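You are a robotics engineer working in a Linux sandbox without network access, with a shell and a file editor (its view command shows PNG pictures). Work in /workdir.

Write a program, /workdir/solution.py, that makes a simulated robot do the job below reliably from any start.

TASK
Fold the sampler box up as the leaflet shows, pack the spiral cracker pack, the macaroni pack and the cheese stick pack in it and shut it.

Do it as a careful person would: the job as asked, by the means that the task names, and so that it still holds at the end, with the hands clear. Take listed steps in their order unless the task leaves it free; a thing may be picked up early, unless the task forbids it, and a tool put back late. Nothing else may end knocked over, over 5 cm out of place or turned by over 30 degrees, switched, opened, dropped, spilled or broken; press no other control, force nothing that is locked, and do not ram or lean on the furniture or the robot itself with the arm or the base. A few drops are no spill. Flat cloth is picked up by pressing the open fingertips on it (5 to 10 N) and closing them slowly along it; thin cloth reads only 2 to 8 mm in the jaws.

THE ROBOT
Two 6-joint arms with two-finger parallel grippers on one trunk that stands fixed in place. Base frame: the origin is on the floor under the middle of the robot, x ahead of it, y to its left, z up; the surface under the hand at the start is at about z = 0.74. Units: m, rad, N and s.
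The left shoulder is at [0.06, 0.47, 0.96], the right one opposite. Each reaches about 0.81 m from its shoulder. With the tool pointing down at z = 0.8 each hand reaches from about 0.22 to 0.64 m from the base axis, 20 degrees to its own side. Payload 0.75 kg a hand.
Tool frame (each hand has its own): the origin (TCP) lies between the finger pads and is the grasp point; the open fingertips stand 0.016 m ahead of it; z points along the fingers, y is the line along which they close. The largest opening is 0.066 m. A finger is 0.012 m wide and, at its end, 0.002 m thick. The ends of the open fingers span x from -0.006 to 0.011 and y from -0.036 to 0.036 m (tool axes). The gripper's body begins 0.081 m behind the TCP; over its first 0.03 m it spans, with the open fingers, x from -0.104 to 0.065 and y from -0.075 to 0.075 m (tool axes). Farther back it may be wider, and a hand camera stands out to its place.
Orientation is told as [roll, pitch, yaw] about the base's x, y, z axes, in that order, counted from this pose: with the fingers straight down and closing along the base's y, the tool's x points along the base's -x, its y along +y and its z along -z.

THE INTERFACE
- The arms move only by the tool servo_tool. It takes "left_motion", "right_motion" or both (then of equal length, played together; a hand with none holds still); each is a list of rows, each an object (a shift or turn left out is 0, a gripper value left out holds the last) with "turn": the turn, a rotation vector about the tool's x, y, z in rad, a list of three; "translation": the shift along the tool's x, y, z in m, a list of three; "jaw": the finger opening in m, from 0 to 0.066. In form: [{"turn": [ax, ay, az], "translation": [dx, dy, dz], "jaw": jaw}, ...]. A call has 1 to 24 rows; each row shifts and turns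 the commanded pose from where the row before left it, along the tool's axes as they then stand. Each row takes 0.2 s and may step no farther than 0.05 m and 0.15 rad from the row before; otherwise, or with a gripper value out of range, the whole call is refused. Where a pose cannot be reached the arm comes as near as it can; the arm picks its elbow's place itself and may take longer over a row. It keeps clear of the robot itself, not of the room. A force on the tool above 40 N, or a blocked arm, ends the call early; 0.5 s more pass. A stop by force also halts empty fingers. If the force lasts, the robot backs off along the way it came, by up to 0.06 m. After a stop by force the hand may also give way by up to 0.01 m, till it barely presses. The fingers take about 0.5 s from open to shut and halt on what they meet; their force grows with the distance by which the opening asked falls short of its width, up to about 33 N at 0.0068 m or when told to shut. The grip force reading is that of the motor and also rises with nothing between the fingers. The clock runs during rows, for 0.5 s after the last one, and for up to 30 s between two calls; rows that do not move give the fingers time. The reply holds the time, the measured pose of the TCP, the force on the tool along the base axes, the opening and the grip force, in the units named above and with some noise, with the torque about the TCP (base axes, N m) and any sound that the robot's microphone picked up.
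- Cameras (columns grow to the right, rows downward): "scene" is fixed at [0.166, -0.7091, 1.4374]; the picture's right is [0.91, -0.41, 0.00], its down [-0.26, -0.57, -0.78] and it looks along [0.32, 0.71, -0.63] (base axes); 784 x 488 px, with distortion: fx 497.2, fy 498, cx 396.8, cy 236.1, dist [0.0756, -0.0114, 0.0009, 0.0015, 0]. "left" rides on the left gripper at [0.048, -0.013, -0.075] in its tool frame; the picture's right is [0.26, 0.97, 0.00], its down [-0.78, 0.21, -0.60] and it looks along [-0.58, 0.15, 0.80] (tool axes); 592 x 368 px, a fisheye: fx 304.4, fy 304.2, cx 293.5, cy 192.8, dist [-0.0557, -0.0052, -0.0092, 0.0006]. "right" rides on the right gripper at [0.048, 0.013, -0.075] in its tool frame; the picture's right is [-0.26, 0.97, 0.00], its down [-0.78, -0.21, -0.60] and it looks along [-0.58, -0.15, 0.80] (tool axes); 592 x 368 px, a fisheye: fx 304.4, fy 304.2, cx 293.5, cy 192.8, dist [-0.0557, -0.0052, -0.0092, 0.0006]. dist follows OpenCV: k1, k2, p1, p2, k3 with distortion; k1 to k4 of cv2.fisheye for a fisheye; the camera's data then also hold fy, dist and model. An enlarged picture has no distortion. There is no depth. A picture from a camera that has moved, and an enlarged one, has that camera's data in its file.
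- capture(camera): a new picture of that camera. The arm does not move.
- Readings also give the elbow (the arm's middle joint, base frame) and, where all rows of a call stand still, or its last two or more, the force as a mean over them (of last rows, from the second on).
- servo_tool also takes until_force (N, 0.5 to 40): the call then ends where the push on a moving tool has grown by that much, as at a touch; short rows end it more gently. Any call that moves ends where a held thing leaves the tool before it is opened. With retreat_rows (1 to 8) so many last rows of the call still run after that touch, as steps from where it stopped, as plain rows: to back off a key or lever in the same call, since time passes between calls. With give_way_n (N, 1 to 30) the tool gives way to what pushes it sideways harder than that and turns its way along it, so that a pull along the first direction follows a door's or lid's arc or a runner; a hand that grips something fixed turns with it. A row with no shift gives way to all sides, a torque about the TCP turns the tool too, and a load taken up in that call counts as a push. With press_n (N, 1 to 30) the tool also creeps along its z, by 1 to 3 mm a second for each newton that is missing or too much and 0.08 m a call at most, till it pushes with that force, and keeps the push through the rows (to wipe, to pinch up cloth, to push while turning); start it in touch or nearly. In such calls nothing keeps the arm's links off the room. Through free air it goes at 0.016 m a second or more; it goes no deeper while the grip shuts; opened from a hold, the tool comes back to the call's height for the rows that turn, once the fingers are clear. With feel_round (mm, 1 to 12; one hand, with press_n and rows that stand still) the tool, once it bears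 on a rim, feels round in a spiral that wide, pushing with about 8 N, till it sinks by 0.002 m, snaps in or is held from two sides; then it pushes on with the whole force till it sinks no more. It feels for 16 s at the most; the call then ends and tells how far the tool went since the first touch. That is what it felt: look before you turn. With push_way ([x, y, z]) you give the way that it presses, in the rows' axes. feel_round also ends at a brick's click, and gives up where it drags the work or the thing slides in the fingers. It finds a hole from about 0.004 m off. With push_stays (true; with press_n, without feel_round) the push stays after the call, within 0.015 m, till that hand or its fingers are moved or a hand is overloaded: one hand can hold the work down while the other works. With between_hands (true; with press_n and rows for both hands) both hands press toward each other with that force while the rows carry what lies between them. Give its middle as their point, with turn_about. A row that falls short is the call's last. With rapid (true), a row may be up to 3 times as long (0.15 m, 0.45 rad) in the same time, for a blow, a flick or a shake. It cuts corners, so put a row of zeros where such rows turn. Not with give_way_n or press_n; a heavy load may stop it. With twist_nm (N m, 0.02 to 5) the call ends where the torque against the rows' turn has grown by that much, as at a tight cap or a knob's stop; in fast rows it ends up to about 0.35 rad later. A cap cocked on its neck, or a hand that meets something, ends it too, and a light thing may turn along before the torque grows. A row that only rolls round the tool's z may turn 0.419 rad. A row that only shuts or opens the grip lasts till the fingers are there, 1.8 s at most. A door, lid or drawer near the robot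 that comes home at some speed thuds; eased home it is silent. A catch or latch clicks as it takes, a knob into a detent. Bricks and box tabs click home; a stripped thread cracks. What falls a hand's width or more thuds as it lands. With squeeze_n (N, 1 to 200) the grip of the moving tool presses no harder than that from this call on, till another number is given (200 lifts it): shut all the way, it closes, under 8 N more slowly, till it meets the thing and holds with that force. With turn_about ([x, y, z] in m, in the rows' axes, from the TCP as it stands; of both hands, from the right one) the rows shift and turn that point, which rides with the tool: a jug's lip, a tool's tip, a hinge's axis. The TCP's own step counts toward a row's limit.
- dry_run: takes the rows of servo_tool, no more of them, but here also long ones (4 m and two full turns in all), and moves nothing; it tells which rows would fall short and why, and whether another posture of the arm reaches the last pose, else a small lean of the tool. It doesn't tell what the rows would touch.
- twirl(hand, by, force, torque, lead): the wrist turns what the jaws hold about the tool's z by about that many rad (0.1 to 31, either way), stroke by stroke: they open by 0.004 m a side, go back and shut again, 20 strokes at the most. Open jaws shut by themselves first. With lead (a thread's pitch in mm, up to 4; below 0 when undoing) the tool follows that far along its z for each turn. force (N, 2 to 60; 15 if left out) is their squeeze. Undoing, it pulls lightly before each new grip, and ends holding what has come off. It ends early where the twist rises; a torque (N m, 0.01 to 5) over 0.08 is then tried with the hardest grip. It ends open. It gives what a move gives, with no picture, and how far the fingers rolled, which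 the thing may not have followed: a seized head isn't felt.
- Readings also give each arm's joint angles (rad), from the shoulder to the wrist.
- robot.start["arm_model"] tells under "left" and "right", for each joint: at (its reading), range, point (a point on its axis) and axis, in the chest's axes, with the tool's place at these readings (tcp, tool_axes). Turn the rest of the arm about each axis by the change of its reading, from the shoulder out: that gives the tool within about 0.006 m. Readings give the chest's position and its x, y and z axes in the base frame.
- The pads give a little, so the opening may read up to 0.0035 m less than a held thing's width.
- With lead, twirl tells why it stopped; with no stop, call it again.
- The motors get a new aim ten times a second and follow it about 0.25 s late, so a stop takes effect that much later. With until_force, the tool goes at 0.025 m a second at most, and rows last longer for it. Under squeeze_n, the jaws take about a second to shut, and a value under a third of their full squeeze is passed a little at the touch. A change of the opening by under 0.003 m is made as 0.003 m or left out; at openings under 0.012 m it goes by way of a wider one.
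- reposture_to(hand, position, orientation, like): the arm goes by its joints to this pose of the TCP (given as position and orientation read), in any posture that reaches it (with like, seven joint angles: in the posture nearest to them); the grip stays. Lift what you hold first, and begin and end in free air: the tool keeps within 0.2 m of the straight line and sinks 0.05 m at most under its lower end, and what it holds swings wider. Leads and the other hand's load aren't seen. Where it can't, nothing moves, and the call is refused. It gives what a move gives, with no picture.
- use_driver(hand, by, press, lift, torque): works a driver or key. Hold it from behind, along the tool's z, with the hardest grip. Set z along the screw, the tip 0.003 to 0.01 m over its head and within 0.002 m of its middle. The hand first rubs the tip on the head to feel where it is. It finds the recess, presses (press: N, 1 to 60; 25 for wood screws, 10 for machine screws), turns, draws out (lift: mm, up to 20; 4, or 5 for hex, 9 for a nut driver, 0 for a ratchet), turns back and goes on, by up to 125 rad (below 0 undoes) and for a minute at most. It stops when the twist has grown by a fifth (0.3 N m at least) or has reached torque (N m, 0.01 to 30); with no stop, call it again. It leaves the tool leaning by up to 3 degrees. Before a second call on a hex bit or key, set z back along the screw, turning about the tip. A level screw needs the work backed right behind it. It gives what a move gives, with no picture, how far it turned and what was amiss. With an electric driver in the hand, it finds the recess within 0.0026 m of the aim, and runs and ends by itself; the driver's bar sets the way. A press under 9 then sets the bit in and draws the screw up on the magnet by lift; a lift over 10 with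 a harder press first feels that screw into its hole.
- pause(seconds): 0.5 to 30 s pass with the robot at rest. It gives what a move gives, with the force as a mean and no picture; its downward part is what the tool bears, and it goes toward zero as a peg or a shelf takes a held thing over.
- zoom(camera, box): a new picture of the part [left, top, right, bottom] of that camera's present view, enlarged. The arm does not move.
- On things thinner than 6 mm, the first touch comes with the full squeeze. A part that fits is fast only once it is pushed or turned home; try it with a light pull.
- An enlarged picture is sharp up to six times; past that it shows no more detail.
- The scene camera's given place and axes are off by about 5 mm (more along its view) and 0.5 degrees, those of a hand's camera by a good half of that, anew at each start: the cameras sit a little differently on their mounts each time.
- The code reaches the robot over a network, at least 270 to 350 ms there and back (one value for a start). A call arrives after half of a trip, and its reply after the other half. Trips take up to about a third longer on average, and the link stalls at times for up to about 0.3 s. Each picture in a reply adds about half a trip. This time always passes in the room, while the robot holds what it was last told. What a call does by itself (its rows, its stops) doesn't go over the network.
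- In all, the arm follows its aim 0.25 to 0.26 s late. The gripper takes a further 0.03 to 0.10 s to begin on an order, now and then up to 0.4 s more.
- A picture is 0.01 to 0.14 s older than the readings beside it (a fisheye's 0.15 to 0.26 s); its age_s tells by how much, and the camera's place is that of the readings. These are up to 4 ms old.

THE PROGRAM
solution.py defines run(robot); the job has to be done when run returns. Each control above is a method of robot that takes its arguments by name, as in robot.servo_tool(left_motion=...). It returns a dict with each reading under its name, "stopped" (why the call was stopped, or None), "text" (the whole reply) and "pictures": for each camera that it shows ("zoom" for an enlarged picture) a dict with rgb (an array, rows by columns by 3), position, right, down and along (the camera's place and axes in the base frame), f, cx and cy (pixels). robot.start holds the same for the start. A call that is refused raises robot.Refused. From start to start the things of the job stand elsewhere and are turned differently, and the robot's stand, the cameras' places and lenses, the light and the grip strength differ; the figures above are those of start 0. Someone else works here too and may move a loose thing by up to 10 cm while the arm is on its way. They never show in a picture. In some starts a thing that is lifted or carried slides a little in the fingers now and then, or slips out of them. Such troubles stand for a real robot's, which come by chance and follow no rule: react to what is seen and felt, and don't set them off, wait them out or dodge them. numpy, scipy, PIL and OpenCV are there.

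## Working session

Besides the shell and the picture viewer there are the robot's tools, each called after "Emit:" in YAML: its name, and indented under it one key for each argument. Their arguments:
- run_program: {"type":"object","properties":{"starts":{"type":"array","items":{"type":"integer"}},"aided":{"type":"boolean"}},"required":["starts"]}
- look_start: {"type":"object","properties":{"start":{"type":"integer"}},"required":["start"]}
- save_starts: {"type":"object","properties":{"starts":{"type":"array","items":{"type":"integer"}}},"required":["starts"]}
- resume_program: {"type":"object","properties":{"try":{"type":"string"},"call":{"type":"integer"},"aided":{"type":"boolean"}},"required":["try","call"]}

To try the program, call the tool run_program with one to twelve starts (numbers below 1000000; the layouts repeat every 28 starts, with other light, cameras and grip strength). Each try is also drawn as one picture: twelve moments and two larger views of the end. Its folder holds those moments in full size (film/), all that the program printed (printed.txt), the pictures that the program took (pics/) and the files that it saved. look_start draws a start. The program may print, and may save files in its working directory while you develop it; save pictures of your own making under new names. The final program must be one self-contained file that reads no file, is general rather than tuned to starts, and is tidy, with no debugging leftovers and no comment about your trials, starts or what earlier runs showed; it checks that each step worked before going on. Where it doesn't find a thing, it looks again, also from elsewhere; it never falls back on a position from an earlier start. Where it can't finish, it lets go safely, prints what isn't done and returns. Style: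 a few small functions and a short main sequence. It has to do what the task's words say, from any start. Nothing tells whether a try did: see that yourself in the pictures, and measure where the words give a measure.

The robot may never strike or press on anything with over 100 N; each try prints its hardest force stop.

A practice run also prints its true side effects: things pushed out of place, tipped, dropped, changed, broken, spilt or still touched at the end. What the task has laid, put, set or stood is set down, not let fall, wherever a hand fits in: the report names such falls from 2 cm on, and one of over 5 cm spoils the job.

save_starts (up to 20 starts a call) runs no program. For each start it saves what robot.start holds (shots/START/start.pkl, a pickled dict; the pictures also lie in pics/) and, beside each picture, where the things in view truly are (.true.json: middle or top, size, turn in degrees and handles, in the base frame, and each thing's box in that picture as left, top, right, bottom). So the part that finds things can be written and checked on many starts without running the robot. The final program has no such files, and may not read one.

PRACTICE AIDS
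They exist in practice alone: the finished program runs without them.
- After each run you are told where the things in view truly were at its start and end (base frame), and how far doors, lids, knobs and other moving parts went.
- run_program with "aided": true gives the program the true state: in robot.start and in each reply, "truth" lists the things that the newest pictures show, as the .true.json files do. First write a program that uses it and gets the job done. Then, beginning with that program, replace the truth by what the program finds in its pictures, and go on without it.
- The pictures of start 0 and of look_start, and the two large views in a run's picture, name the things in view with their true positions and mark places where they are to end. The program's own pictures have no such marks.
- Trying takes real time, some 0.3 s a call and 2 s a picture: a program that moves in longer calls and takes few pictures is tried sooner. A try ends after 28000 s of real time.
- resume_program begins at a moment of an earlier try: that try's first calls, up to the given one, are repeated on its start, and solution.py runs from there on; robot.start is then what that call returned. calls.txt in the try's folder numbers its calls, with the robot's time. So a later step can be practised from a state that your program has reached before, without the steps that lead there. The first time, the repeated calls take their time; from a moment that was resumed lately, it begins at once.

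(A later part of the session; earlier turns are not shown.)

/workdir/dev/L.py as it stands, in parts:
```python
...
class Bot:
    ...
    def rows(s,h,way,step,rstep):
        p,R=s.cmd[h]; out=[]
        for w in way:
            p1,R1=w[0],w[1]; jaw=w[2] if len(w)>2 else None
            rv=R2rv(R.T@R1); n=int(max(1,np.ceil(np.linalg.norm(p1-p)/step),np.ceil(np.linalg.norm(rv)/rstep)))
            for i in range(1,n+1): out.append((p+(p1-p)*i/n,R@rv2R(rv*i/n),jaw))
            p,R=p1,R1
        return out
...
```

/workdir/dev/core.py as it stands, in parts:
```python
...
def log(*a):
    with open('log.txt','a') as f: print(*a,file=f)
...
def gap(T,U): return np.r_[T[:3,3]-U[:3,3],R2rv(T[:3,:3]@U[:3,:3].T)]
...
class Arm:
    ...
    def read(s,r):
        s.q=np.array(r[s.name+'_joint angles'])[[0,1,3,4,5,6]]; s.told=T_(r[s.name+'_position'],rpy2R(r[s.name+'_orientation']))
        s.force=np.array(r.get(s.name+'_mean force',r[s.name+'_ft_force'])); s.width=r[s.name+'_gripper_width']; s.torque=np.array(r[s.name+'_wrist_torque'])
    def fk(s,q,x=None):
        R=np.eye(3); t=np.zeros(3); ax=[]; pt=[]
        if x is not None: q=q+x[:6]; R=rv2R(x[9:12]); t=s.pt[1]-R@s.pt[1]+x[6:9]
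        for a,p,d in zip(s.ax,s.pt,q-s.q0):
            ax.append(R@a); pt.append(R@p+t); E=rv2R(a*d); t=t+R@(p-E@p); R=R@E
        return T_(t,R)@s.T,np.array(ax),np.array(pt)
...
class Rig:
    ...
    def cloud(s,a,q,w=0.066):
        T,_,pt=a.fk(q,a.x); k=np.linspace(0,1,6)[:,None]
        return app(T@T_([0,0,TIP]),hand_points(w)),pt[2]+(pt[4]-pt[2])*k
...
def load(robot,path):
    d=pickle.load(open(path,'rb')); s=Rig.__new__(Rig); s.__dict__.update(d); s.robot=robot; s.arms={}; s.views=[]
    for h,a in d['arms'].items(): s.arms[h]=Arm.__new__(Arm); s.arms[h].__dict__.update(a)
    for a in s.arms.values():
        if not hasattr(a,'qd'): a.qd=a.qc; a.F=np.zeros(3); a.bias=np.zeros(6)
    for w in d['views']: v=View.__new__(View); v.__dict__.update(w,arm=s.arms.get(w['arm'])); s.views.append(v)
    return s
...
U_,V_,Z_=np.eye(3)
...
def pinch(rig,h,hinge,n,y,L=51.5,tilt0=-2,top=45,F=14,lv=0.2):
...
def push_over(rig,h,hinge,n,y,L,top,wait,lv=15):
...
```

```bash
cd /workdir && sed -n 1,420p dev/core.py
```

```text
import numpy as np, pickle, cv2
from scipy.spatial.transform import Rotation as Rot
np.set_printoptions(precision=4, suppress=True, linewidth=200)
DOWN=np.diag([-1.,1,-1]); TABLE=0.74; TIP=0.016; HANDS=('left','right')
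def log(*a):
    with open('log.txt','a') as f: print(*a,file=f)
STIFF=np.array([90,165,185,60,135,28.])
A=lambda *a: np.array(a,float)
def rv2R(v): return cv2.Rodrigues(np.asarray(v,float))[0]
def R2rv(R): return Rot.from_matrix(R).as_rotvec()
def rpy2R(o): return Rot.from_euler('xyz',o).as_matrix()@DOWN
def unit(v): v=np.asarray(v,float); return v/np.linalg.norm(v)
def yawR(a): return rv2R([0,0,a])
def frame(z,y):
    z=unit(z); y=np.asarray(y,float); y=unit(y-z*(y@z)); return np.column_stack([np.cross(y,z),y,z])
def T_(p,R=np.eye(3)):
    T=np.eye(4); T[:3,:3]=R; T[:3,3]=p; return T
def about(p,v): R=rv2R(v); return T_(p-R@p,R)
def app(T,P): return np.asarray(P)@T[:3,:3].T+T[:3,3]
inv=np.linalg.inv
def gap(T,U): return np.r_[T[:3,3]-U[:3,3],R2rv(T[:3,:3]@U[:3,:3].T)]
def nudge(T,x): return T_(T[:3,3]+x[:3],rv2R(x[3:])@T[:3,:3])
def flatT(b): return T_([b[0],b[1],TABLE],yawR(b[2]))
# ---------------- cameras
def camT(c): return T_(c['position'],np.column_stack([c['right'],c['down'],c['along']]))
def project(c,T,P):
    X=(np.asarray(P)-T[:3,3])@T[:3,:3]; m=c.get('model'); k=c.get('dist')
    if m=='fisheye':
        r=np.hypot(X[:,0],X[:,1])+1e-12; t=np.minimum(np.arctan2(r,X[:,2]),1.4); t2=t*t
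        d=t*(1+t2*(k[0]+t2*(k[1]+t2*(k[2]+t2*k[3]))))/r; x,y=X[:,0]*d,X[:,1]*d
    else:
        z=np.maximum(X[:,2],0.5*np.hypot(X[:,0],X[:,1])); x,y=X[:,0]/z,X[:,1]/z
        if m:
            r2=x*x+y*y; d=1+r2*(k[0]+r2*(k[1]+r2*k[4]))
            x,y=x*d+2*k[2]*x*y+k[3]*(r2+2*x*x),y*d+k[2]*(r2+2*y*y)+2*k[3]*x*y
    return np.column_stack([c['f']*x+c['cx'],c.get('fy',c['f'])*y+c['cy']])
# ---------------- arm
class Arm:
    SIGMA=np.r_[[0.06]*6,[0.004]*3,0.01,0.01,0.003,[0.002]*3,[0.005]*3]
    def __init__(s,name,start):
        m=start['arm_model'][name]; chest=np.array(start['chest position']); k=[0,1,3,4,5,6]; s.name=name
        s.q0=np.array(m['at'])[k]; s.lim=np.array(m['range'])[k]; s.pt=np.array(m['point'])[k]+chest
        s.ax=np.array([unit(m['axis'][i]) for i in k]); U,_,V=np.linalg.svd(np.array(m['tool_axes']).T); s.T=T_(m['tcp']+chest,U@V)
        s.x=np.zeros(18); s.read(start); s.sync()
    def sync(s): s.cmd=s.told; s.qc=s.qd=s.q; s.F=np.zeros(3); s.bias=np.zeros(6)
    def read(s,r):
        s.q=np.array(r[s.name+'_joint angles'])[[0,1,3,4,5,6]]; s.told=T_(r[s.name+'_position'],rpy2R(r[s.name+'_orientation']))
        s.force=np.array(r.get(s.name+'_mean force',r[s.name+'_ft_force'])); s.width=r[s.name+'_gripper_width']; s.torque=np.array(r[s.name+'_wrist_torque'])
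    def fk(s,q,x=None):
        R=np.eye(3); t=np.zeros(3); ax=[]; pt=[]
        if x is not None: q=q+x[:6]; R=rv2R(x[9:12]); t=s.pt[1]-R@s.pt[1]+x[6:9]
        for a,p,d in zip(s.ax,s.pt,q-s.q0):
            ax.append(R@a); pt.append(R@p+t); E=rv2R(a*d); t=t+R@(p-E@p); R=R@E
        return T_(t,R)@s.T,np.array(ax),np.array(pt)
    def ik(s,T,q,x=None,n=40):
        q=np.array(q,float)
        for i in range(n):
            U,ax,pt=s.fk(q,x); e=np.r_[T[:3,3]-U[:3,3],0.2*cv2.Rodrigues(T[:3,:3]@U[:3,:3].T)[0].ravel()]
            if np.linalg.norm(e)<5e-5: break
            J=np.c_[np.cross(ax,U[:3,3]-pt),0.2*ax].T; d=J.T@np.linalg.solve(J@J.T+2e-5*np.eye(6),e)
            q=np.clip(q+d*min(1,0.4/np.abs(d).max()),s.lim[:,0]+0.04,s.lim[:,1]-0.04)
        return q,np.linalg.norm(e)
    def true(s): return s.fk(s.q,s.x)[0]
    def tip(s): return s.true()@T_([0,0,TIP])
    def camera(s,q,mount,x): return s.fk(q,x)[0]@nudge(mount,x[12:])
# ---------------- blank model (mm)
def mirror(P): return [(-u,v) for u,v in P[::-1]]
def sym(P): return P+mirror(P)
SIDE=[(86.5,-78.4),(138,-78.4),(138,78.4),(86.5,78.4)]
EARF=[(89.5,78.4),(136.1,78.4),(136.1,117.3),(126,138),(89.5,138)]
EARB=[(89.5,-137),(126,-137),(136.1,-117),(136.1,-78.4),(89.5,-78.4)]
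WING=[(82.6,-279.3),(125.3,-262.8),(125.3,-186.3),(119,-173.3),(112,-161.2),(103,-149.8),(91,-140.6),(82.6,-139.5)]
PANELS={ # parent, hinge point, axis, outline (counter-clockwise)
 'base':(None,(0,0),(1,0),sym([(86.5,-81.5),(86.5,81.5)])),
 'far':('base',(86.5,0),(0,-1),SIDE),'near':('base',(-86.5,0),(0,1),mirror(SIDE)),
 'far_front':('far',(0,78.4),(1,0),EARF),'near_front':('near',(0,78.4),(1,0),mirror(EARF)),
 'far_back':('far',(0,-78.4),(-1,0),EARB),'near_back':('near',(0,-78.4),(-1,0),mirror(EARB)),
 'front':('base',(0,81.5),(1,0),sym([(86.5,81.5),(86.5,132.5)])),
 'top':('front',(0,132.5),(1,0),sym([(83.3,132.5),(83.3,139.5)])),
 'inner':('top',(0,139.5),(1,0),sym([(83.3,139.5),(80.4,188.4),(64,188.4),(63,191.4),(31,191.4),(30,188.4)])),
 'back':('base',(0,-81.5),(-1,0),sym([(86.5,-132.5),(86.5,-81.5)])),
 'lid':('back',(0,-132.5),(-1,0),sym([(82.6,-286),(82.6,-132.5)])),
 'far_wing':('lid',(82,0),(0,-1),WING),'near_wing':('lid',(-82,0),(0,1),mirror(WING)),
 'flap':('lid',(0,-285.6),(-1,0),sym([(65.5,-328.5),(77.4,-286)]))}
def flat_mask(res,pad=0.05):
    o=A(-0.14-pad,-0.33-pad); im=np.zeros((int((0.28+2*pad)/res),int((0.525+2*pad)/res)),np.uint8)
    for _,_,_,P in PANELS.values(): cv2.fillPoly(im,[np.round((np.array(P)/1000-o)[:,::-1]/res*16).astype(np.int32)],1,shift=4)
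    return im,o
def flat_outline(step=0.005):
    im,o=flat_mask(0.0005); pts=[]
    for _,_,_,P in PANELS.values():
        P=np.array(P)/1000
        for a,b in zip(P,np.roll(P,-1,0)):
            L=np.linalg.norm(b-a); t=(b-a)/L; n=A(t[1],-t[0])
            if L<0.008: continue
            for d in np.arange(0.004,L-0.003,step):
                p=a+t*d; ij=np.round((p+n*np.array([[0.002],[0.005],[0.008]])-o)/0.0005).astype(int)
                if not im[ij[:,0],ij[:,1]].any(): pts.append([*p,0.003,*n,0])
    pts=np.array(pts); return pts[:,:3],pts[:,3:]
OUTLINE=flat_outline()
CARD=A(0.27,-0.17)
def chroma(rgb):
    im=rgb.astype(np.float32)+1; return np.log(im[...,[0,2]]/im[...,1:2])
def table_colour(rgb):
    im=cv2.blur(rgb,(5,5)); c=chroma(im)[(im[...,1]>70)&(im.max(2)<245)]
    H,ex,ey=np.histogram2d(c[:,0],c[:,1],bins=100,range=[[-0.4,0.6],[-0.8,0.2]]); H=cv2.GaussianBlur(H,(0,0),1.5)
    S=H[:-27,17:]*np.sqrt(H[27:,:-17]); i=np.unravel_index(S.argmax(),S.shape); m=A(ex[i[0]],ey[i[1]+17])+0.005
    return np.median(c[np.linalg.norm(c-m,axis=1)<0.04],0)
def sample(im,px):
    return cv2.remap(im,px[...,0].astype(np.float32),px[...,1].astype(np.float32),cv2.INTER_LINEAR,borderValue=0)
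class View:
    def __init__(s,c,arm=None):
        s.c=c; s.rgb=c['rgb']; s.arm=arm; s.tab=table_colour(s.rgb); g=s.rgb[...,1].astype(np.float32)
        s.G=cv2.GaussianBlur(g,(0,0),0.7); s.F=cv2.GaussianBlur(((chroma(s.rgb)-s.tab)@(CARD/(CARD@CARD))).astype(np.float32)*g,(0,0),0.7)
        if arm: s.q=arm.q; s.mount=inv(arm.told)@camT(c)
def coarse_blank(views,poses,z=0.743):
    res=0.004; xs,ys=np.arange(-0.1,0.95,res),np.arange(-0.8,0.8,res); X,Y=np.meshgrid(xs,ys,indexing='ij')
    P=np.c_[X.ravel(),Y.ravel(),np.full(X.size,z)]; M=0
    for v,T in zip(views,poses):
        im=cv2.blur(v.rgb,(3,3)); d=chroma(im)-v.tab; lit=im[...,1]>55
        lab=(lit&(np.linalg.norm(d-CARD,axis=2)<0.09)).astype(np.float32)-(lit&(np.linalg.norm(d,axis=2)<0.09))
        d=P-T[:3,3]; M=M+sample(lab,project(v.c,T,P).reshape(*X.shape,2))*(d@T[:3,2]>0.3*np.linalg.norm(d,axis=1)).reshape(X.shape)
    T,o=flat_mask(res); T=T.astype(np.float32)*2-1; n=2*int(0.4/res)+1; best=(-1e9,)
    g=(np.stack(np.meshgrid(np.arange(n),np.arange(n),indexing='ij'),-1)-n//2)*res
    for a in np.radians(np.arange(-54,40,3)):
        K=sample(T,((g@yawR(a)[:2,:2]-o)/res)[...,::-1]); S=cv2.filter2D(M.astype(np.float32),-1,K,borderType=cv2.BORDER_CONSTANT)
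        i=np.unravel_index(S.argmax(),S.shape)
        if S[i]>best[0]: best=(S[i],xs[i[0]],ys[i[1]],a)
    return np.array(best[1:])
def find_edges(v,T,P,N,reach):
    c=v.c; u=project(c,T,P); n=project(c,T,P+N*1e-3)-u; t=project(c,T,P+np.cross([0,0,1],N)*1e-3)-u
    t/=np.linalg.norm(t,axis=1)[:,None]+1e-9; m=t[:,::-1]*[1,-1]; n=m*np.sign((m*n).sum(1))[:,None]
    k=np.arange(-reach-8,reach+8.1,0.5); px=u[:,None]+n[:,None]*k[None,:,None]
    f=sum(sample(v.F,px+t[:,None]*j) for j in(-1,0,1))/3; g=sample(v.G,px); s=f/np.maximum(g,30)
    w=16; idx=np.arange(w,len(k)-w); d=f[:,idx-2]-f[:,idx+2]
    ok=(np.abs(s[:,idx-6]-1)<0.35)&(np.abs(s[:,idx-12]-1)<0.35)&(s[:,idx+12]<0.45)&(np.maximum(g[:,idx+12],g[:,idx+16])>0.62*g[:,idx-8])&(g[:,idx-8]>50)
    sc=d*ok*(1-0.3*np.abs(k[idx])/reach); j=sc.argmax(1); r=np.arange(len(P)); j1=np.clip(j,1,len(idx)-2)
    a,b,e=d[r,j1-1],d[r,j1],d[r,j1+1]; off=k[idx][j1]+0.5*np.clip((a-e)/(2*(a-2*b+e)-1e-6),-1,1)
    front=(P-T[:3,3])@T[:3,2]>0.25*np.linalg.norm(P-T[:3,3],axis=1)
    return u+n*off[:,None],n,(sc[r,j]>0.2*g[r,idx[j]-8])&(sc[r,j]>0)&front
def fit_camera(v,T,reaches,sig=(0.02,0.1)):
    """camera pose in the flat blank's frame and its information matrix"""
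    P,N=OUTLINE; x=np.zeros(6); W0=np.diag(1/np.repeat(sig,3)**2)
    for reach in reaches:
        q,n,ok=find_edges(v,nudge(T,x),P,N,reach); q,n,Q=q[ok],n[ok],P[ok]
        if ok.sum()<25: return None
        res=lambda x:((project(v.c,nudge(T,x),Q)-q)*n).sum(1)
        for it in range(5):
            r=res(x); J=np.column_stack([(res(x+e*1e-5)-r)/1e-5 for e in np.eye(6)]); sc=max(0.4,reach/5*0.7**it)
            w=1/(1+(r/sc)**2)**2/sc**2; H=J.T@(J*w[:,None]); x=x-np.linalg.solve(H+W0,J.T@(w*r)+W0@x)
    good=(np.abs(r)<0.8).sum()
    return (nudge(T,x),inv(inv(H/3+W0/100)+np.diag([2e-4]*3+[1e-3]*3)**2),good) if good>=25 and good>0.6*len(r) else None
def hand_points(w):
    """points on the hand's hull in the tip's frame"""
    box=lambda xs,ys,ds:[(x,y,-d) for x in xs for y in ys for d in ds]; P=[]
    for d in np.arange(0,0.091,0.01):
        x=min(0.005+0.27*d,0.025)
        for y in(w/2+0.1*d,w/2+min(0.002+0.4*d,0.026)): P+=box((-x,0,x),(-y,y),(d,))
    P+=box((-0.022,0.022),np.linspace(-0.075,0.075,7),(0.091,0.125))+box((0.04,0.066),(-0.026,0.026),(0.08,0.105))
    P+=box((-0.05,-0.08,-0.108),(-0.025,0.025),(0.107,0.16))+box((-0.032,0.032),(-0.03,0.03),(0.15,0.19,0.23))
    return np.array(P)
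def table_edge(views,poses):
    xs,ys=np.arange(0.1,0.95,0.002),np.arange(-0.6,0.6,0.004); X,Y=np.meshgrid(xs,ys,indexing='ij'); M=0
    for v,T in zip(views,poses):
        im=cv2.blur(v.rgb,(3,3)); lab=(np.linalg.norm(chroma(im)-v.tab,axis=2)<0.08)&(im[...,1]>45)
        M=M+sample(lab.astype(np.float32),project(v.c,T,np.c_[X.ravel(),Y.ravel(),np.full(X.size,TABLE)]).reshape(*X.shape,2)).sum(1)
    f=np.minimum(M,40); S=np.convolve(f-20,np.ones(220),'valid'); return xs[S.argmax()]
class Rig:
    def __init__(s,robot):
        s.robot=robot; st=robot.start; s.arms={h:Arm(h,st) for h in HANDS}; s.r=st; s.n=0; s.rec=[]
        s.scene=st['pictures']['scene']; s.scene_x=np.zeros(6); s.views=[]; s.places=[]
    def __getitem__(s,h): return s.arms[h]
    @property
    def box(s): return flatT(s.places[-1])
    def take(s,r):
        s.r=r; s.n+=1
        for a in s.arms.values(): a.read(r)
    def look(s,name):
        r=s.robot.capture(camera=name); s.n+=1; s.r['truth']=r.get('truth'); return View(r['pictures'][name],s.arms.get(name))
    def cam(s,v,x=None):
        if v.arm: return v.arm.camera(v.q,v.mount,v.arm.x if x is None else x)
        return nudge(camT(v.c),s.scene_x if x is None else x)
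    def add(s,v,reaches):
        v.place=len(s.places)-1; v.fit=fit_camera(v,inv(s.box)@s.cam(v),reaches); s.views.append(v); return v.fit
    def solve(s):
        parts=[s['left'].x,s['right'].x,s.scene_x,*s.places]; at=np.cumsum([0]+[len(p) for p in parts])
        W0=np.diag(np.r_[Arm.SIGMA,Arm.SIGMA,[0.007]*3,[0.007]*3,[1e3]*3*len(s.places)]**-2); x=np.concatenate(parts)
        for it in range(6):
            H=W0.copy(); g=W0@np.r_[x[:42],0*x[42:]]
            for v in s.views:
                if not v.fit: continue
                k=HANDS.index(v.arm.name) if v.arm else 2; I=np.r_[at[k]:at[k+1],at[3+v.place]:at[4+v.place]]
                err=lambda y:gap(inv(flatT(y[-3:]))@s.cam(v,y[:-3]),v.fit[0])
                e=err(x[I]); J=np.column_stack([(err(x[I]+d*1e-6)-e)/1e-6 for d in np.eye(len(I))]); v.chi=e@v.fit[1]@e
                W=v.fit[1]/(1+v.chi/(20*10**max(0,3-it))); H[np.ix_(I,I)]+=J.T@W@J; g[I]+=J.T@W@e
            x=x-np.linalg.solve(H,g)
        for k,p in enumerate(parts): p[:]=x[at[k]:at[k+1]]
        s.cov=inv(H)
    def refit(s):
        for v in s.views: v.fit=fit_camera(v,inv(flatT(s.places[v.place]))@s.cam(v),(4,3,2),sig=(0.003,0.015))
        s.solve()
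    # ---- motion
    def plan(s,a,way,step,rstep):
        """joint rows (motor angles) along straight lines through true tip poses"""
        q=a.qd; U=a.fk(q,a.x)[0]@T_([0,0,TIP]); F0=a.F; out=[]
        for w in way:
            T,jaw,F=(w,None,0) if isinstance(w,np.ndarray) else (*w,0)[:3]; d=gap(T,U); F=A(0,0,-F) if np.isscalar(F) else F
            n=int(max(1,np.ceil(np.linalg.norm(d[:3])/step),np.ceil(np.linalg.norm(d[3:])/rstep),np.ceil(np.linalg.norm(F-F0)/10)))
            for i in range(1,n+1):
                V=nudge(U,d*i/n); q,e=a.ik(V@T_([0,0,-TIP]),q,a.x); _,ax,pt=a.fk(q,a.x); a.bias=a.bias*np.exp(-np.linalg.norm(d[:3])/n/0.08)
                out.append((q+a.bias+np.cross(ax,V[:3,3]-pt)@(F0+(F-F0)*i/n)/STIFF,jaw))
                if e>1e-3 and i==n: log('UNREACHABLE',a.name,T[:3,3],round(e,4),np.round(q,2))
            U=T; F0=F
        a.qd=q; a.F=F0
        return out
    def play(s,rows,**kw):
        n=max(len(v) for v in rows.values())
        for h in rows: rows[h]=rows[h]+[rows[h][-1]]*(n-len(rows[h]))
        for k in range(0,n,24):
            arg={}; before={h:s[h].qc for h in rows}
            for h in rows:
                a=s[h]; m=[]
                for q,jaw in rows[h][k:k+24]:
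                    T=a.fk(q)[0]; D=inv(a.cmd)@T; row={'translation':D[:3,3].tolist(),'turn':R2rv(D[:3,:3]).tolist()}
                    if jaw is not None: row['jaw']=float(jaw)
                    m.append(row); a.cmd=T; a.qc=q
                arg[h+'_motion']=m
            s.take(s.robot.servo_tool(**arg,**kw))
            s.rec.append({h:(before[h],[q for q,_ in rows[h][k:k+24]],s[h].q,s[h].force,s[h].torque) for h in rows})
            odd=[l for l in s.r['text'].split('\n') if not l.startswith(('left_','right_','chest','time_s','left joints','right joints','stops so far'))]
            if odd: log('TEXT',odd)
            if s.r['stopped'] or 'short' in s.r['text']:
                for h in rows: s[h].sync()
                break
    def cloud(s,a,q,w=0.066):
        T,_,pt=a.fk(q,a.x); k=np.linspace(0,1,6)[:,None]
        return app(T@T_([0,0,TIP]),hand_points(w)),pt[2]+(pt[4]-pt[2])*k
    def clearance(s,a,q,floor=TABLE,w=0.066):
        P,F=s.cloud(a,q,w); b=s[HANDS[a.name=='left']]; Q,G=s.cloud(b,b.qc,b.width); D=lambda P,Q:np.linalg.norm(P[:,None]-Q,axis=2).min()
        leaf=lambda P:(s.edge+0.325+0.3*np.minimum(P[:,2]-TABLE,0.35)-P[:,0]).min()
        return min(P[:,2].min()-floor,leaf(P),leaf(F)-0.04,np.maximum(P[:,0]-0.185,P[:,2]-0.84).min(),D(P,Q)-0.012,D(P,G)-0.045,D(F,Q)-0.045,D(F,G)-0.08)
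    def posture(s,a,T):
        """motor angles for a tip pose, with the wrist unflipped"""
        best=None
        for roll in(0,-2,2):
            q,e=a.ik(T@T_([0,0,-TIP]),np.r_[0.7,0.6,1.4,0,0.9,roll],a.x)
            if best is None or e+(q[4]<0)*0.01<best[1]-1e-4: best=q,e+(q[4]<0)*0.01
            if best[1]<1e-3: break
        return best
    def joint_rows(s,a,q0,q1):
        n=1
        while True:
            Q=[q0+(q1-q0)*i/n for i in range(n+1)]; T=[a.fk(q)[0] for q in Q]; d=np.array([gap(U,V) for U,V in zip(T,T[1:])])
            k=max(np.linalg.norm(d[:,:3],axis=1).max()/0.04,np.linalg.norm(d[:,3:],axis=1).max()/0.14,np.abs(q1-q0).max()/n/0.2)
            if k<=1: return Q[1:]
            n=max(n+1,int(n*k))
    def route(s,a,T,floor):
        q1,e=s.posture(a,T); q0=a.qc
        if e>1e-3: log('UNREACHABLE transit',a.name,T[:3,3],e,q1)
        need=min(0.012,s.clearance(a,q0,floor)-0.002,s.clearance(a,q1,floor)-0.002); best=None
        lift=lambda q,k:q+k*A(0,-0.35,0.2,0,0.15,0)
        for via in([],[lift((q0+q1)/2,0.6)],[lift(q0,0.6),lift(q1,0.6)],[lift(q0,1.3),lift(q1,1.3)]):
            Q=[q0,*via,q1]; rows=sum((s.joint_rows(a,u,v) for u,v in zip(Q,Q[1:])),[]); c=min(s.clearance(a,q,floor) for q in rows)
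            if best is None or c>best[0]: best=c,rows
            if c>=need: break
        if best[0]<need: log('TIGHT route',a.name,best[0],need)
        return best[1]
    def travel(s,floor=0.80,jaw=None,**T):
        rows={h:[(q,jaw) for q in s.route(s[h],T[h],floor)] for h in T}
        for h in T: s[h].qd=rows[h][-1][0]; s[h].bias=np.zeros(6); s[h].F=np.zeros(3)
        s.play({h:r+r[-1:] for h,r in rows.items()})
    def go(s,step=0.03,rstep=0.12,kw={},**ways): s.play({h:s.plan(s[h],w if isinstance(w,list) else [w],step,rstep) for h,w in ways.items()},**kw)
    def settle(s,*hands,tol=0.001,n=4):
        T={h:s[h].fk(s[h].qd,s[h].x)[0]@T_([0,0,TIP]) for h in hands}
        for i in range(n):
            rows={}
            for h in T:
                a=s[h]; e=gap(T[h],a.tip())
                if np.linalg.norm(e[:3])>tol or np.linalg.norm(e[3:])>0.03: 
                    d=np.clip(a.qd-a.q,-0.04,0.04); a.bias=a.bias+d; rows[h]=[(a.qc+d,None)]
            if not rows: break
            s.play(rows)
    # ---- dev
    def truth(s): return {t['name'].replace('sampler box ',''):t for t in s.r.get('truth') or []}
    def angles(s): return ' '.join(f"{k.replace('right ','N.').replace('left ','F.').replace(' wall','').replace(' ','')}={t['now']:.0f}" for k,t in sorted(s.truth().items()) if abs(t.get('now',0))>=1)
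    def show(s,tag,*hs):
        line=f"{s.n} {tag} t={s.r['time_s']:.0f}"
        for h in hs:
            a=s[h]; B=inv(s.box); p=(B@a.tip())[:3,3]; c=(B@a.fk(a.qc,a.x)[0]@T_([0,0,TIP]))[:3,3]
            line+=f" | {h[0]} {np.round(p*1e3,1)} c{np.round((c-p)*1e3).astype(int)} F{np.round(B[:3,:3]@a.force).astype(int)}"
        b=s.truth().get('sampler box'); log(line,'|',s.angles(),(b['centre'],b['yaw']) if b else '',s.r.get('sound',''))
    def zoom_at(s,P,size):
        cam=s.scene; T=camT(cam); u=project(cam,T,np.array([P]))[0]; h=size/((P-T[:3,3])@T[:3,2])*cam['f']/2; s.n+=1
        return s.robot.zoom(camera='scene',box=[int(x) for x in(max(0,u[0]-h*1.6),max(0,u[1]-h),min(784,u[0]+h*1.6),min(488,u[1]+h))])
    def save(s,name):
        rb=s.robot; s.robot=None; pickle.dump(todict(s),open(f'{name}.pkl','wb')); s.robot=rb; log('SAVED',name,'at call',s.n)
def todict(s):
    return dict({k:v for k,v in s.__dict__.items() if k not in('arms','views')},arms={h:a.__dict__ for h,a in s.arms.items()},views=[dict(v.__dict__,arm=v.arm.name if v.arm else None) for v in s.views])
def load(robot,path):
    d=pickle.load(open(path,'rb')); s=Rig.__new__(Rig); s.__dict__.update(d); s.robot=robot; s.arms={}; s.views=[]
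    for h,a in d['arms'].items(): s.arms[h]=Arm.__new__(Arm); s.arms[h].__dict__.update(a)
    for a in s.arms.values():
        if not hasattr(a,'qd'): a.qd=a.qc; a.F=np.zeros(3); a.bias=np.zeros(6)
    for w in d['views']: v=View.__new__(View); v.__dict__.update(w,arm=s.arms.get(w['arm'])); s.views.append(v)
    return s
def aim(h,eye,target,roll):
    """tip pose whose camera, at eye, looks at target; roll 0 has the camera on the robot's side"""
    sg=1 if h=='left' else -1; M=frame(A(-0.58,0.15*sg,0.8),A(0.26*sg,0.97,0)); z=unit(target-eye)
    R=frame(z,yawR(roll)@A(0,1,0))@M.T; return T_(eye+R@A(-0.048,0.013*sg,0.075+TIP),R)
def reachable(a,T,q=None):
    q,e=a.ik(T@T_([0,0,-TIP]),a.qc if q is None else q,a.x); return e<1e-3 and q[2]>0.3 and abs(q[4])>0.3 and abs(q[5])<2.8 and abs(q[3])<1.6
PARK={'left':T_([0.3,0.42,1.0],DOWN),'right':T_([0.3,-0.42,1.0],DOWN)}
def calibrate(rig):
    rig.go(**PARK); v=rig.look('scene'); rig.places.append(coarse_blank([v],[rig.cam(v)])); rig.add(v,(10,6,4,3)); rig.solve(); rng=np.random.default_rng(0)
    rig.edge=table_edge([v],[rig.cam(v)])
    for h,sg in(('left',1),('right',-1)):
        a=rig[h]; done=[]
        for k in range(8):
            cand=[]
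            while len(cand)<25:
                tgt=app(rig.box,A(rng.uniform(-0.03,0.03),rng.uniform(-0.05,0.08) if sg>0 else rng.uniform(-0.2,0.0),0))
                eye=tgt+A(rng.uniform(-0.2,0.08),sg*rng.uniform(-0.05,0.25),rng.uniform(0.17,0.27)); T=aim(h,eye,tgt,rng.uniform(-1.7,1.7))
                if T[2,2]>-0.45: continue
                q,e=rig.posture(a,T)
                if e<1e-3 and q[2]>0.4 and q[4]>0.35 and abs(q[3])<1.3 and abs(q[5])<2.6 and rig.clearance(a,q,0.78)>0.035: cand.append((q,T))
            w=A(2,2,1.5,1.5,1.5,0.6)
            q,T=max(cand,key=lambda c:min(np.linalg.norm((c[0]-d)*w) for d in done) if done else c[1][2,3]); done.append(q)
            rig.travel(**{h:T}); f=rig.add(rig.look(h),(40,25,15,8,4,3) if k<3 else (15,8,4,3)); rig.solve()
        rig.travel(**{h:PARK[h]})
    rig.refit(); rig.edge=table_edge(rig.views,[rig.cam(v) for v in rig.views])
    log('cal',rig.edge,[(v.fit[2],round(v.chi,1)) if v.fit else None for v in rig.views],rig.places[-1],'\n',np.round(rig['left'].x*1e3),'\n',np.round(rig['right'].x*1e3))
def lean(u=0,v=0):
    """tool z for a hand that leans by these angles (deg) toward +u, +v"""
    return unit([-np.tan(np.radians(u)),-np.tan(np.radians(v)),-1])
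def at(rig,p,z,y): return rig.box@T_(np.array(p,float)/1000,frame(z,y))
U_,V_,Z_=np.eye(3)
def true_place(rig):
    t=rig.truth(); b=t['sampler box']; c=np.array(b['centre'][:2]); y=np.radians(b['yaw']+180); ys=[]
    for k in('lid','front wall','inner wall','back wall','lid flap','wall top'):
        if k in t: d=np.array(t[k]['centre'][:2])-c; d*=np.sign(d@A(-np.sin(y),np.cos(y))); ys.append((np.arctan2(-d[0],d[1]),d@d))
    if ys: y=np.average([a for a,_ in ys],weights=[w for _,w in ys])
    return A(*c,(y+np.pi)%(2*np.pi)-np.pi)
def follow_truth(rig):
    if not hasattr(rig,'gauge'): rig.gauge=rig.places[0]-true_place(rig); log('gauge',rig.gauge)
    rig.places.append(true_place(rig)+rig.gauge)
rad=np.radians
def pose(B,p,z,y,w=0):
    """tip pose (box frame B, mm) with the finger on the +y side at p"""
    R=frame(z,y); return B@T_(np.array(p,float)/1000-R[:,1]*w/2,R)
SG={'left':1,'right':-1}
def press(rig,force,**T):
    for h in T: rig.travel(floor=0.75,jaw=0.0,**{h:nudge(T[h],A(0,0,0.07,0,0,0))})
    rig.go(**{h:nudge(T[h],A(0,0,0.007,0,0,0)) for h in T}); rig.settle(*T,tol=0.002)
    rig.go(**{h:[T[h],(T[h],None,force)] for h in T})
def lift_off(rig,*hs,up=0.07):
    T={h:rig[h].tip() for h in hs}; rig.go(**{h:[T[h],nudge(T[h],A(0,0,up,0,0,0))] for h in hs})
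def drag(rig,goal,force=7):
    B=rig.box; G=flatT(goal); p={'left':(0,160,3.5),'right':(0,-200,3.5)}
    P=lambda h,B:T_(app(B,A(*p[h])/1000),frame(lean(0,15*SG[h]),-U_*SG[h]))
    press(rig,force,**{h:P(h,B) for h in HANDS}); rig.show('pressed',*HANDS)
    rig.go(step=0.01,**{h:[(P(h,G),None,force)]*2 for h in HANDS}); rig.show('dragged',*HANDS)
    for i in range(2):
        rig.go(**{h:[(P(h,G),None,np.r_[(P(h,G)-rig[h].tip())[:2,3]*700+rig[h].F[:2],-force])] for h in HANDS}); rig.show('again',*HANDS)
    lift_off(rig,*HANDS); rig.show('off',*HANDS)
def pinch(rig,h,hinge,n,y,L=51.5,tilt0=-2,top=45,F=14,lv=0.2):
    a=rig[h]; n=A(*n,0); t=np.cross(Z_,n); B=rig.box; t*=np.sign(t[1]+t[0]*1e-3)*SG[h]
    R0=frame(-Z_-t*lv,y); pivot=A(*hinge,3.5)/1000-n*0.007; w0=L/1000+0.006
    def P(tilt,w,z=0):
        R=rv2R(np.cross(n,Z_)*rad(tilt)); return B@T_(pivot+Z_*z+R@n*w/2,R@R0)
    g=lambda s:rig.show(f'{s} w={a.width} g={rig.r["left_grasp_force"]}',h); w1=min(0.066,w0+0.009)
    rig.travel(**{h:P(tilt0,w1,0.03)},floor=0.75,jaw=w1); rig.go(**{h:P(tilt0,w1,0.007)}); rig.settle(h)
    rig.go(**{h:[P(tilt0,w1),(P(tilt0,w1),None,F)]}); F+=np.clip(22-a.force[2],-6,6); g('down')
    rig.go(**{h:[(P(tilt0,w),0.0,F) for w in(w0+0.005,w0+0.002,w0,w0,w0)]},kw=dict(squeeze_n=12)); g('shut')
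    rig.go(**{h:[(P(t,w0),0.0,F) for t in(0,3,6,10,15,top)]}); g('roll'); w=a.width
    rig.go(**{h:[(P(top,w),0.0,3),(P(top,w),0.066,0),(P(top,0.06),0.066,0),(P(top,0.066),0.066,0),P(top,0.066,0.004)]}); g('open')
    return w>w0-0.016
def panel_T(name,ang):
    """flat coordinates (mm) of a panel -> box frame, for crease angles ang (deg)"""
    parent,p,ax,_=PANELS[name]
    return np.eye(4) if parent is None else panel_T(parent,ang)@about(A(*p,1.5),A(*ax,0)*rad(ang.get(name,0)))
def push_over(rig,h,hinge,n,y,L,top,wait,lv=15):
    B=rig.box; n=A(*n,0); d=lambda t:n*np.cos(rad(t))+Z_*np.sin(rad(t)); H=A(*hinge,1.5); g=lambda s:rig.show(s,h)
    z=lambda t:unit(-Z_+n*np.tan(rad(t))-V_*SG[h]*np.tan(rad(lv))*abs(n[0]))
    P=lambda p,t=0:pose(B,p,z(t),y,0.066*np.sign(y@n))
    def arc(t): p=H+d(t)*(L-1.5); p[2]=np.clip(p[2]-16,3,L-15); return P(p)
    e=lambda t:P(H+d(t)*(L-13)+d(t-90)*2,-4)
    F=lambda t,f:B[:3,:3]@d(t+90)*f
    rig.go(**{h:[P(H+d(35)*(L+11),20),P(H+n*(L+7)+Z_*8),P(H+n*(L+5)+Z_*2)]}); g('beside')
    rig.go(**{h:[(arc(t),None,F(t,3)) for t in(25,30,35,40,45,50,55,60,70,80,90)]+[(e(t),None,F(t,4)) for t in np.linspace(105,top,5)]}); g('top')
    if wait: rig.take(rig.robot.pause(seconds=wait)); g('held')
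    rig.go(**{h:[e(t) for t in np.linspace(top,85,4)]+[P(H+d(75)*(L+14)),P(H+d(80)*(L+30))]}); g('back')
def ear(rig,h,su,sv,top=158,side=84):
    B=rig.box; g=lambda s:rig.show(s,h); y=-U_*SG[h]; z=lean(0,12*SG[h]); zt=26; out=92
    def P(u,v,zz=zt): w=np.clip(out-u,0,66); return pose(B,(su*u,sv*v,zz),z,y,-w/1000*su*y[0]),w/1000
    rig.travel(floor=0.80,jaw=0.0,**{h:P(110,116,85)[0]}); rig.go(**{h:P(110,116)}); g('beside')
    end=89+1.7-39.4*np.tan(rad(180-top))-3.4
    rig.go(step=0.008,**{h:[P(92,114),P(76,110),P(62,100),P(52,84),P(50,68),P(54,52),P(60,45),P(end,45),P(end,45),P(end,45)]}); g('in')
    rig.go(**{h:[P(50,45),P(45,40),P(45,40,80)]}); g('off')
def front(rig,h='left'):
    B=rig.box; g=lambda s:rig.show(f'{s} w={rig[h].width} g={rig.r[h+"_grasp_force"]}',h)
    dv=lambda t:A(0,np.cos(rad(t)),np.sin(rad(t)))
    def P(a,b,c,back,ln,trail=None,f=0,rise=0):
        T=panel_T('inner',dict(front=a,top=b,inner=c)); phi=a+b+c; E=app(T,A(0,188.4,0)); p=E-dv(max(phi,112-ln))*back
        if trail is None: p=p-dv(-ln)*-2; w=0
        else: w=min(66,(trail-p[1])/np.cos(rad(ln)))
        return pose(B,p+Z_*rise,lean(0,ln),V_,-w/1000),w/1000,B[:3,:3]@dv(phi+90)*f
    rig.travel(floor=0.75,jaw=0.0,**{h:pose(B,(0,205,50),lean(0,38),V_)}); rig.go(**{h:[pose(B,(0,196,5),lean(0,38),V_),pose(B,(0,186,3),lean(0,38),V_)]}); g('under')
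    rig.go(step=0.01,**{h:[P(8,2,22,16,38,f=1),P(20,5,28,17,38,f=2),P(45,12,30,20,35,f=2)]}); g('a45')
    rig.go(step=0.01,**{h:[P(70,18,30,24,28,f=2),P(90,22,32,24,22,f=2)]}); g('a90'); rig.zoom_at(app(B,A(0,0.06,0.04)),0.2)
    rig.go(step=0.01,**{h:[P(92,36,40,22,15,110,f=3),P(92,36,40,22,15,110,f=3),P(92,48,48,20,15,106,f=3)]}); g('flat')
    rig.go(step=0.01,**{h:[P(92,60,60,18,12,92,f=3),P(90,70,70,15,8,84,f=3)]}); g('down'); rig.zoom_at(app(B,A(0,0.06,0.04)),0.2)
    rig.go(step=0.01,kw=dict(squeeze_n=200),**{h:[P(90,80,80,12,4,84,f=2),P(90,86,86,10,0,84),P(90,90,90,10,0,84)]}); g('near')
    T=P(90,90,90,10,0,83)[0]; rig.go(**{h:[(T,0.0)]*2}); g('squeeze'); log(rig.r['text'][-200:]); rig.zoom_at(app(B,A(0,0.06,0.04)),0.2)
    rig.go(**{h:[(T,0.03)]*2+[nudge(T,A(0,0,0.08,0,0,0))]}); g('off')
def hold(rig,h,p,ln,force=14):
    press(rig,force,**{h:pose(rig.box,(*p,3.5),lean(0,ln*SG[h]),-U_*SG[h])}); rig.show('hold',h)
def away(rig,h): lift_off(rig,h,up=0.09); rig.travel(**{h:PARK[h]})
```

```bash
cd /workdir && cat dev/e2.py dev/b.sh dev/l.sh dev/m.py; dev/l.sh 220 40; ls start0/pics
```

```text
def run(robot):
    rig=load(robot,'/workdir/runs/018_start13/s1.pkl'); h='left'
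    for sg in(1,-1):
        for k in range(3):
            ok=pinch(rig,h,(86.5*sg,45),(sg,0),-U_,tilt0=(-2,-1,-3)[k],lv=0.27); follow_truth(rig)
            if ok: break
        push_over(rig,h,(86.5*sg,45),(sg,0),-U_,51.5,147,7); follow_truth(rig)
    rig.save('sides')
    for su in(1,-1): ear(rig,h,su,1); follow_truth(rig)
    rig.save('ears')
#!/bin/bash
cd /workdir; cat dev/core.py "$@" > solution.py
#!/bin/bash
d=$(ls -dt /workdir/runs/* | head -1); echo $d $(date +%H:%M); cat $d/log.txt | cut -c1-${1:-220} | tail -${2:-80}
#!/usr/bin/env python3
# montage of the last run's pics: m.py [-r run] [-c cols] [-w width] idx...
import sys,glob,os
from PIL import Image, ImageDraw
a=sys.argv[1:]; run=sorted(glob.glob('/workdir/runs/*'),key=os.path.getmtime)[-1]; cols=2; w=784
while a and a[0] in('-r','-c','-w'):
    k=a.pop(0); v=a.pop(0)
    if k=='-r': run=glob.glob(f'/workdir/runs/{int(v):03d}_*')[0] if v.isdigit() else v
    if k=='-c': cols=int(v)
    if k=='-w': w=int(v)
fs=sorted(glob.glob(run+'/pics/*.png'))
fs=[f for f in fs if not os.path.basename(f).startswith('000')]
if a:
    sel=[]
    for x in a:
        if ':' in x:
            i,j=x.split(':'); sel+=fs[int(i or 0):int(j) if j else None]
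        else: sel.append(fs[int(x)])
    fs=sel
h=int(w*488/784); rows=(len(fs)+cols-1)//cols
W=Image.new('RGB',(w*cols,h*rows))
for i,f in enumerate(fs):
    im=Image.open(f); k=min(w/im.size[0],h/im.size[1]); im=im.resize((int(im.size[0]*k),int(im.size[1]*k)),Image.LANCZOS)
    ImageDraw.Draw(im).text((4,4),os.path.basename(f),fill=(255,0,0)); W.paste(im,(i%cols*w,i//cols*h))
W.save('/workdir/pics/m.png'); print(run,len(fs))
/workdir/runs/022_start13 17:30
61 down w=0.0658 g=0.1 t=117 | l [109.5  44.5   1.2] c[-15  14 -34] F[-2  2 21] |  ([0.399, 0.051, 0.741], 180.0) 
62 shut w=0.0572 g=8.1 t=119 | l [108.   44.4   2.3] c[-19  15 -37] F[ 5 -2 22] |  ([0.399, 0.051, 0.741], 180.0) 
UNREACHABLE left [0.4964 0.0964 0.7638] 0.1921 [ 0.82  0.72  1.75 -1.8   0.32  3.01]
000_left.json
000_left.png
000_right.json
000_right.png
000_scene.json
000_scene.png
```

View /workdir/start0/pics/000_scene.png

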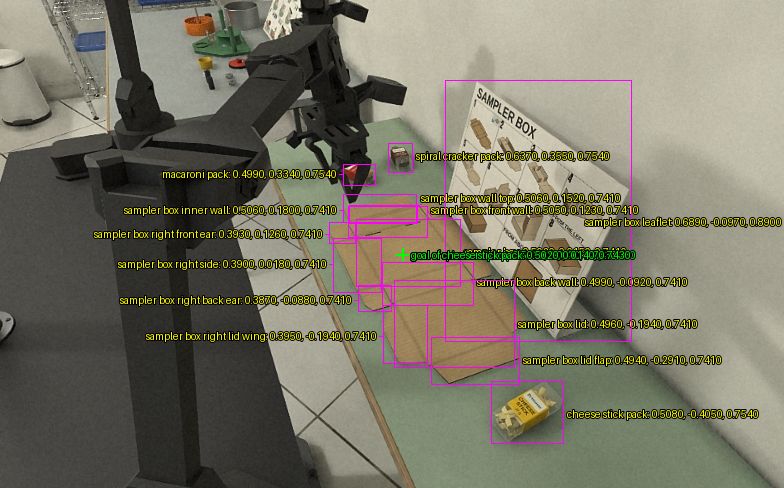

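```bash
cd /workdir && cat > dev/fake.py <<'EOF'
# offline kinematic check: python3 dev/fake.py exp.py  (exp defines run(robot); load() is patched)
import sys,os
os.chdir('/tmp'); src=open('/workdir/dev/core.py').read()+open(sys.argv[1] if sys.argv[1][0]=='/' else '/workdir/'+sys.argv[1]).read()
G={'__name__':'sol'}; exec(compile(src,'sol','exec'),G); np=G['np']; Rig=G['Rig']; HANDS=G['HANDS']; gap=G['gap']
stat={}
def note(k,v): stat[k]=min(stat.get(k,9),v)
def play(s,rows,**kw):
    n=max(len(v) for v in rows.values())
    for i in range(n):
        for h in rows:
            a=s[h]; q,jaw=rows[h][min(i,len(rows[h])-1)]; d=gap(a.fk(q)[0],a.fk(a.qc)[0])
            note('-dq',-np.abs(q-a.qc).max()); note('-row',-max(np.linalg.norm(d[:3])/0.05,np.linalg.norm(d[3:])/0.15))
            a.qc=q
            if jaw is not None: a.width=jaw
        for h in rows:
            a=s[h]; q=a.qc if (i<n-1 and not np.any(a.F)) else a.qd; note('lim',np.minimum(q-a.lim[:,0],a.lim[:,1]-q).min()); note('q4',q[4]); note('elbow',q[2])
            P,F=s.cloud(a,q,a.width); b=s[HANDS[h=='left']]; Q,H=s.cloud(b,b.qd,b.width); D=lambda P,Q:np.linalg.norm(P[:,None]-Q,axis=2).min()
            note('hands',min(D(P,Q),D(P,H)-0.035,D(F,Q)-0.035)); note('plat',np.maximum(P[:,0]-0.18,P[:,2]-0.833).min())
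            leaf=lambda P:(s.edge+0.335+0.25*np.minimum(P[:,2]-0.74,0.35)-P[:,0]).min(); note('leaf',min(leaf(P),leaf(F)-0.035)); note('body',P[60:,2].min()-0.74)
    for h in rows: s[h].q=s[h].qd; s[h].told=s[h].fk(s[h].q)[0]; s[h].force=-s[h].F*1.4
    s.n+=1; s.r['time_s']+=0.2*n+0.9
def show(s,tag,*hs):
    lim={'-dq':-0.3,'-row':-1,'lim':0.1,'q4':0.3,'elbow':0.3,'hands':0.02,'plat':0.015,'leaf':0.02,'body':0.005}
    bad={k:round(v,3) for k,v in stat.items() if v<lim[k]}; stat.clear()
    if bad or '-v' in sys.argv: print(tag.split()[0],*[f'{h[0]}{np.round(s[h].q,2)}' for h in hs],*[f'{k}={v}' for k,v in bad.items()])
class R:
    def pause(s,seconds): return None
Rig.play=play; Rig.show=show; Rig.zoom_at=lambda *a:None; Rig.save=lambda s,n:print('--',n,round(s.r['time_s'])); Rig.take=lambda s,r:None; Rig.look=lambda *a:None
G['log']=lambda *a:print(*a) if str(a[0]).startswith(('UNR','TIGHT','#')) else None; G['follow_truth']=lambda r:None; G['FAKE']=True
G['run'](R())
EOF
cat > dev/e3.py <<'EOF'
def run(robot):
    for y in(-U_,U_):
      for lv in(0.27,0.1):
        rig=load(robot,'/workdir/runs/018_start13/s1.pkl'); h='left'; log('#',y,lv,rig.edge)
        for sg in(1,-1):
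            ok=pinch(rig,h,(86.5*sg,45),(sg,0),y,lv=lv)
            push_over(rig,h,(86.5*sg,45),(sg,0),y,51.5,147,7,lv=np.degrees(lv))
EOF
python3 dev/fake.py dev/e3.py
```

```text
# [-1. -0. -0.] 0.27 0.2560000000000001
UNREACHABLE left [0.4964 0.0964 0.7638] 0.1921 [ 0.82  0.72  1.75 -1.8   0.32  3.01]
roll l[ 0.82  0.72  1.75 -1.8   0.32  3.01] -dq=-0.607 -row=-3.81 lim=0.04
UNREACHABLE left [0.4761 0.0965 0.7435] 0.2288 [ 0.85  0.75  1.8  -1.94  0.37  3.01]
UNREACHABLE left [0.4761 0.0965 0.7435] 0.2288 [ 0.85  0.75  1.8  -1.94  0.37  3.01]
UNREACHABLE left [0.4973 0.0964 0.7647] 0.1903 [ 0.82  0.72  1.75 -1.79  0.32  3.01]
UNREACHABLE left [0.4994 0.0964 0.7668] 0.1859 [ 0.81  0.72  1.74 -1.77  0.31  3.01]
UNREACHABLE left [0.4994 0.0964 0.7708] 0.1811 [ 0.81  0.71  1.74 -1.75  0.31  3.01]
open l[ 0.81  0.71  1.74 -1.75  0.31  3.01] lim=0.04 body=-0.001
beside l[0.6  0.95 1.08 0.31 0.94 2.01] q4=0.293
open l[0.68 0.86 1.41 0.74 1.39 2.03] body=-0.005
# [-1. -0. -0.] 0.1 0.2560000000000001
UNREACHABLE left [0.4964 0.0964 0.7638] 0.1127 [ 0.88  0.76  1.64 -1.35  0.49  3.01]
roll l[ 0.88  0.76  1.64 -1.35  0.49  3.01] -dq=-0.314 -row=-2.183 lim=0.04
UNREACHABLE left [0.4761 0.0965 0.7435] 0.1432 [ 0.91  0.78  1.69 -1.46  0.5   3.01]
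UNREACHABLE left [0.4761 0.0965 0.7435] 0.1432 [ 0.91  0.78  1.69 -1.46  0.5   3.01]
UNREACHABLE left [0.4973 0.0964 0.7647] 0.1113 [ 0.88  0.76  1.64 -1.35  0.49  3.01]
UNREACHABLE left [0.4994 0.0964 0.7668] 0.108 [ 0.87  0.76  1.63 -1.34  0.49  3.01]
UNREACHABLE left [0.4994 0.0964 0.7708] 0.1049 [ 0.87  0.75  1.63 -1.32  0.49  3.01]
open l[ 0.87  0.75  1.63 -1.32  0.49  3.01] lim=0.04 body=-0.001
open l[0.73 0.92 1.25 0.61 1.52 2.13] body=-0.002
# [1. 0. 0.] 0.27 0.2560000000000001
roll l[ 0.82  0.72  1.75 -1.8   0.32  0.84] -dq=-0.614 hands=0.018
open l[ 0.81  0.71  1.74 -1.76  0.32  0.78] hands=0.018 body=-0.005
beside l[ 0.6   0.95  1.08  0.3   0.95 -1.13] -dq=-0.601 q4=0.246 hands=0.018
roll l[ 0.68  0.88  1.39  0.73  1.38 -1.12] hands=0.018
open l[ 0.68  0.86  1.41  0.73  1.39 -1.11] hands=0.013 body=-0.005
beside l[ 0.94  0.53  1.95  0.39  0.45 -0.96] hands=0.018
# [1. 0. 0.] 0.1 0.2560000000000001
roll l[ 0.88  0.76  1.64 -1.35  0.49  0.44] -dq=-0.316 hands=0.009
open l[ 0.87  0.75  1.63 -1.32  0.49  0.4 ] hands=0.009 body=-0.002
beside l[ 0.66  1.03  0.9   0.12  1.13 -0.97] -dq=-0.322 hands=0.01
roll l[ 0.72  0.95  1.23  0.61  1.52 -1.02] hands=0.009
open l[ 0.73  0.92  1.25  0.61  1.52 -1.01] hands=0.01 body=-0.002
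beside l[ 0.99  0.58  1.81  0.12  0.64 -0.67] hands=0.01
```

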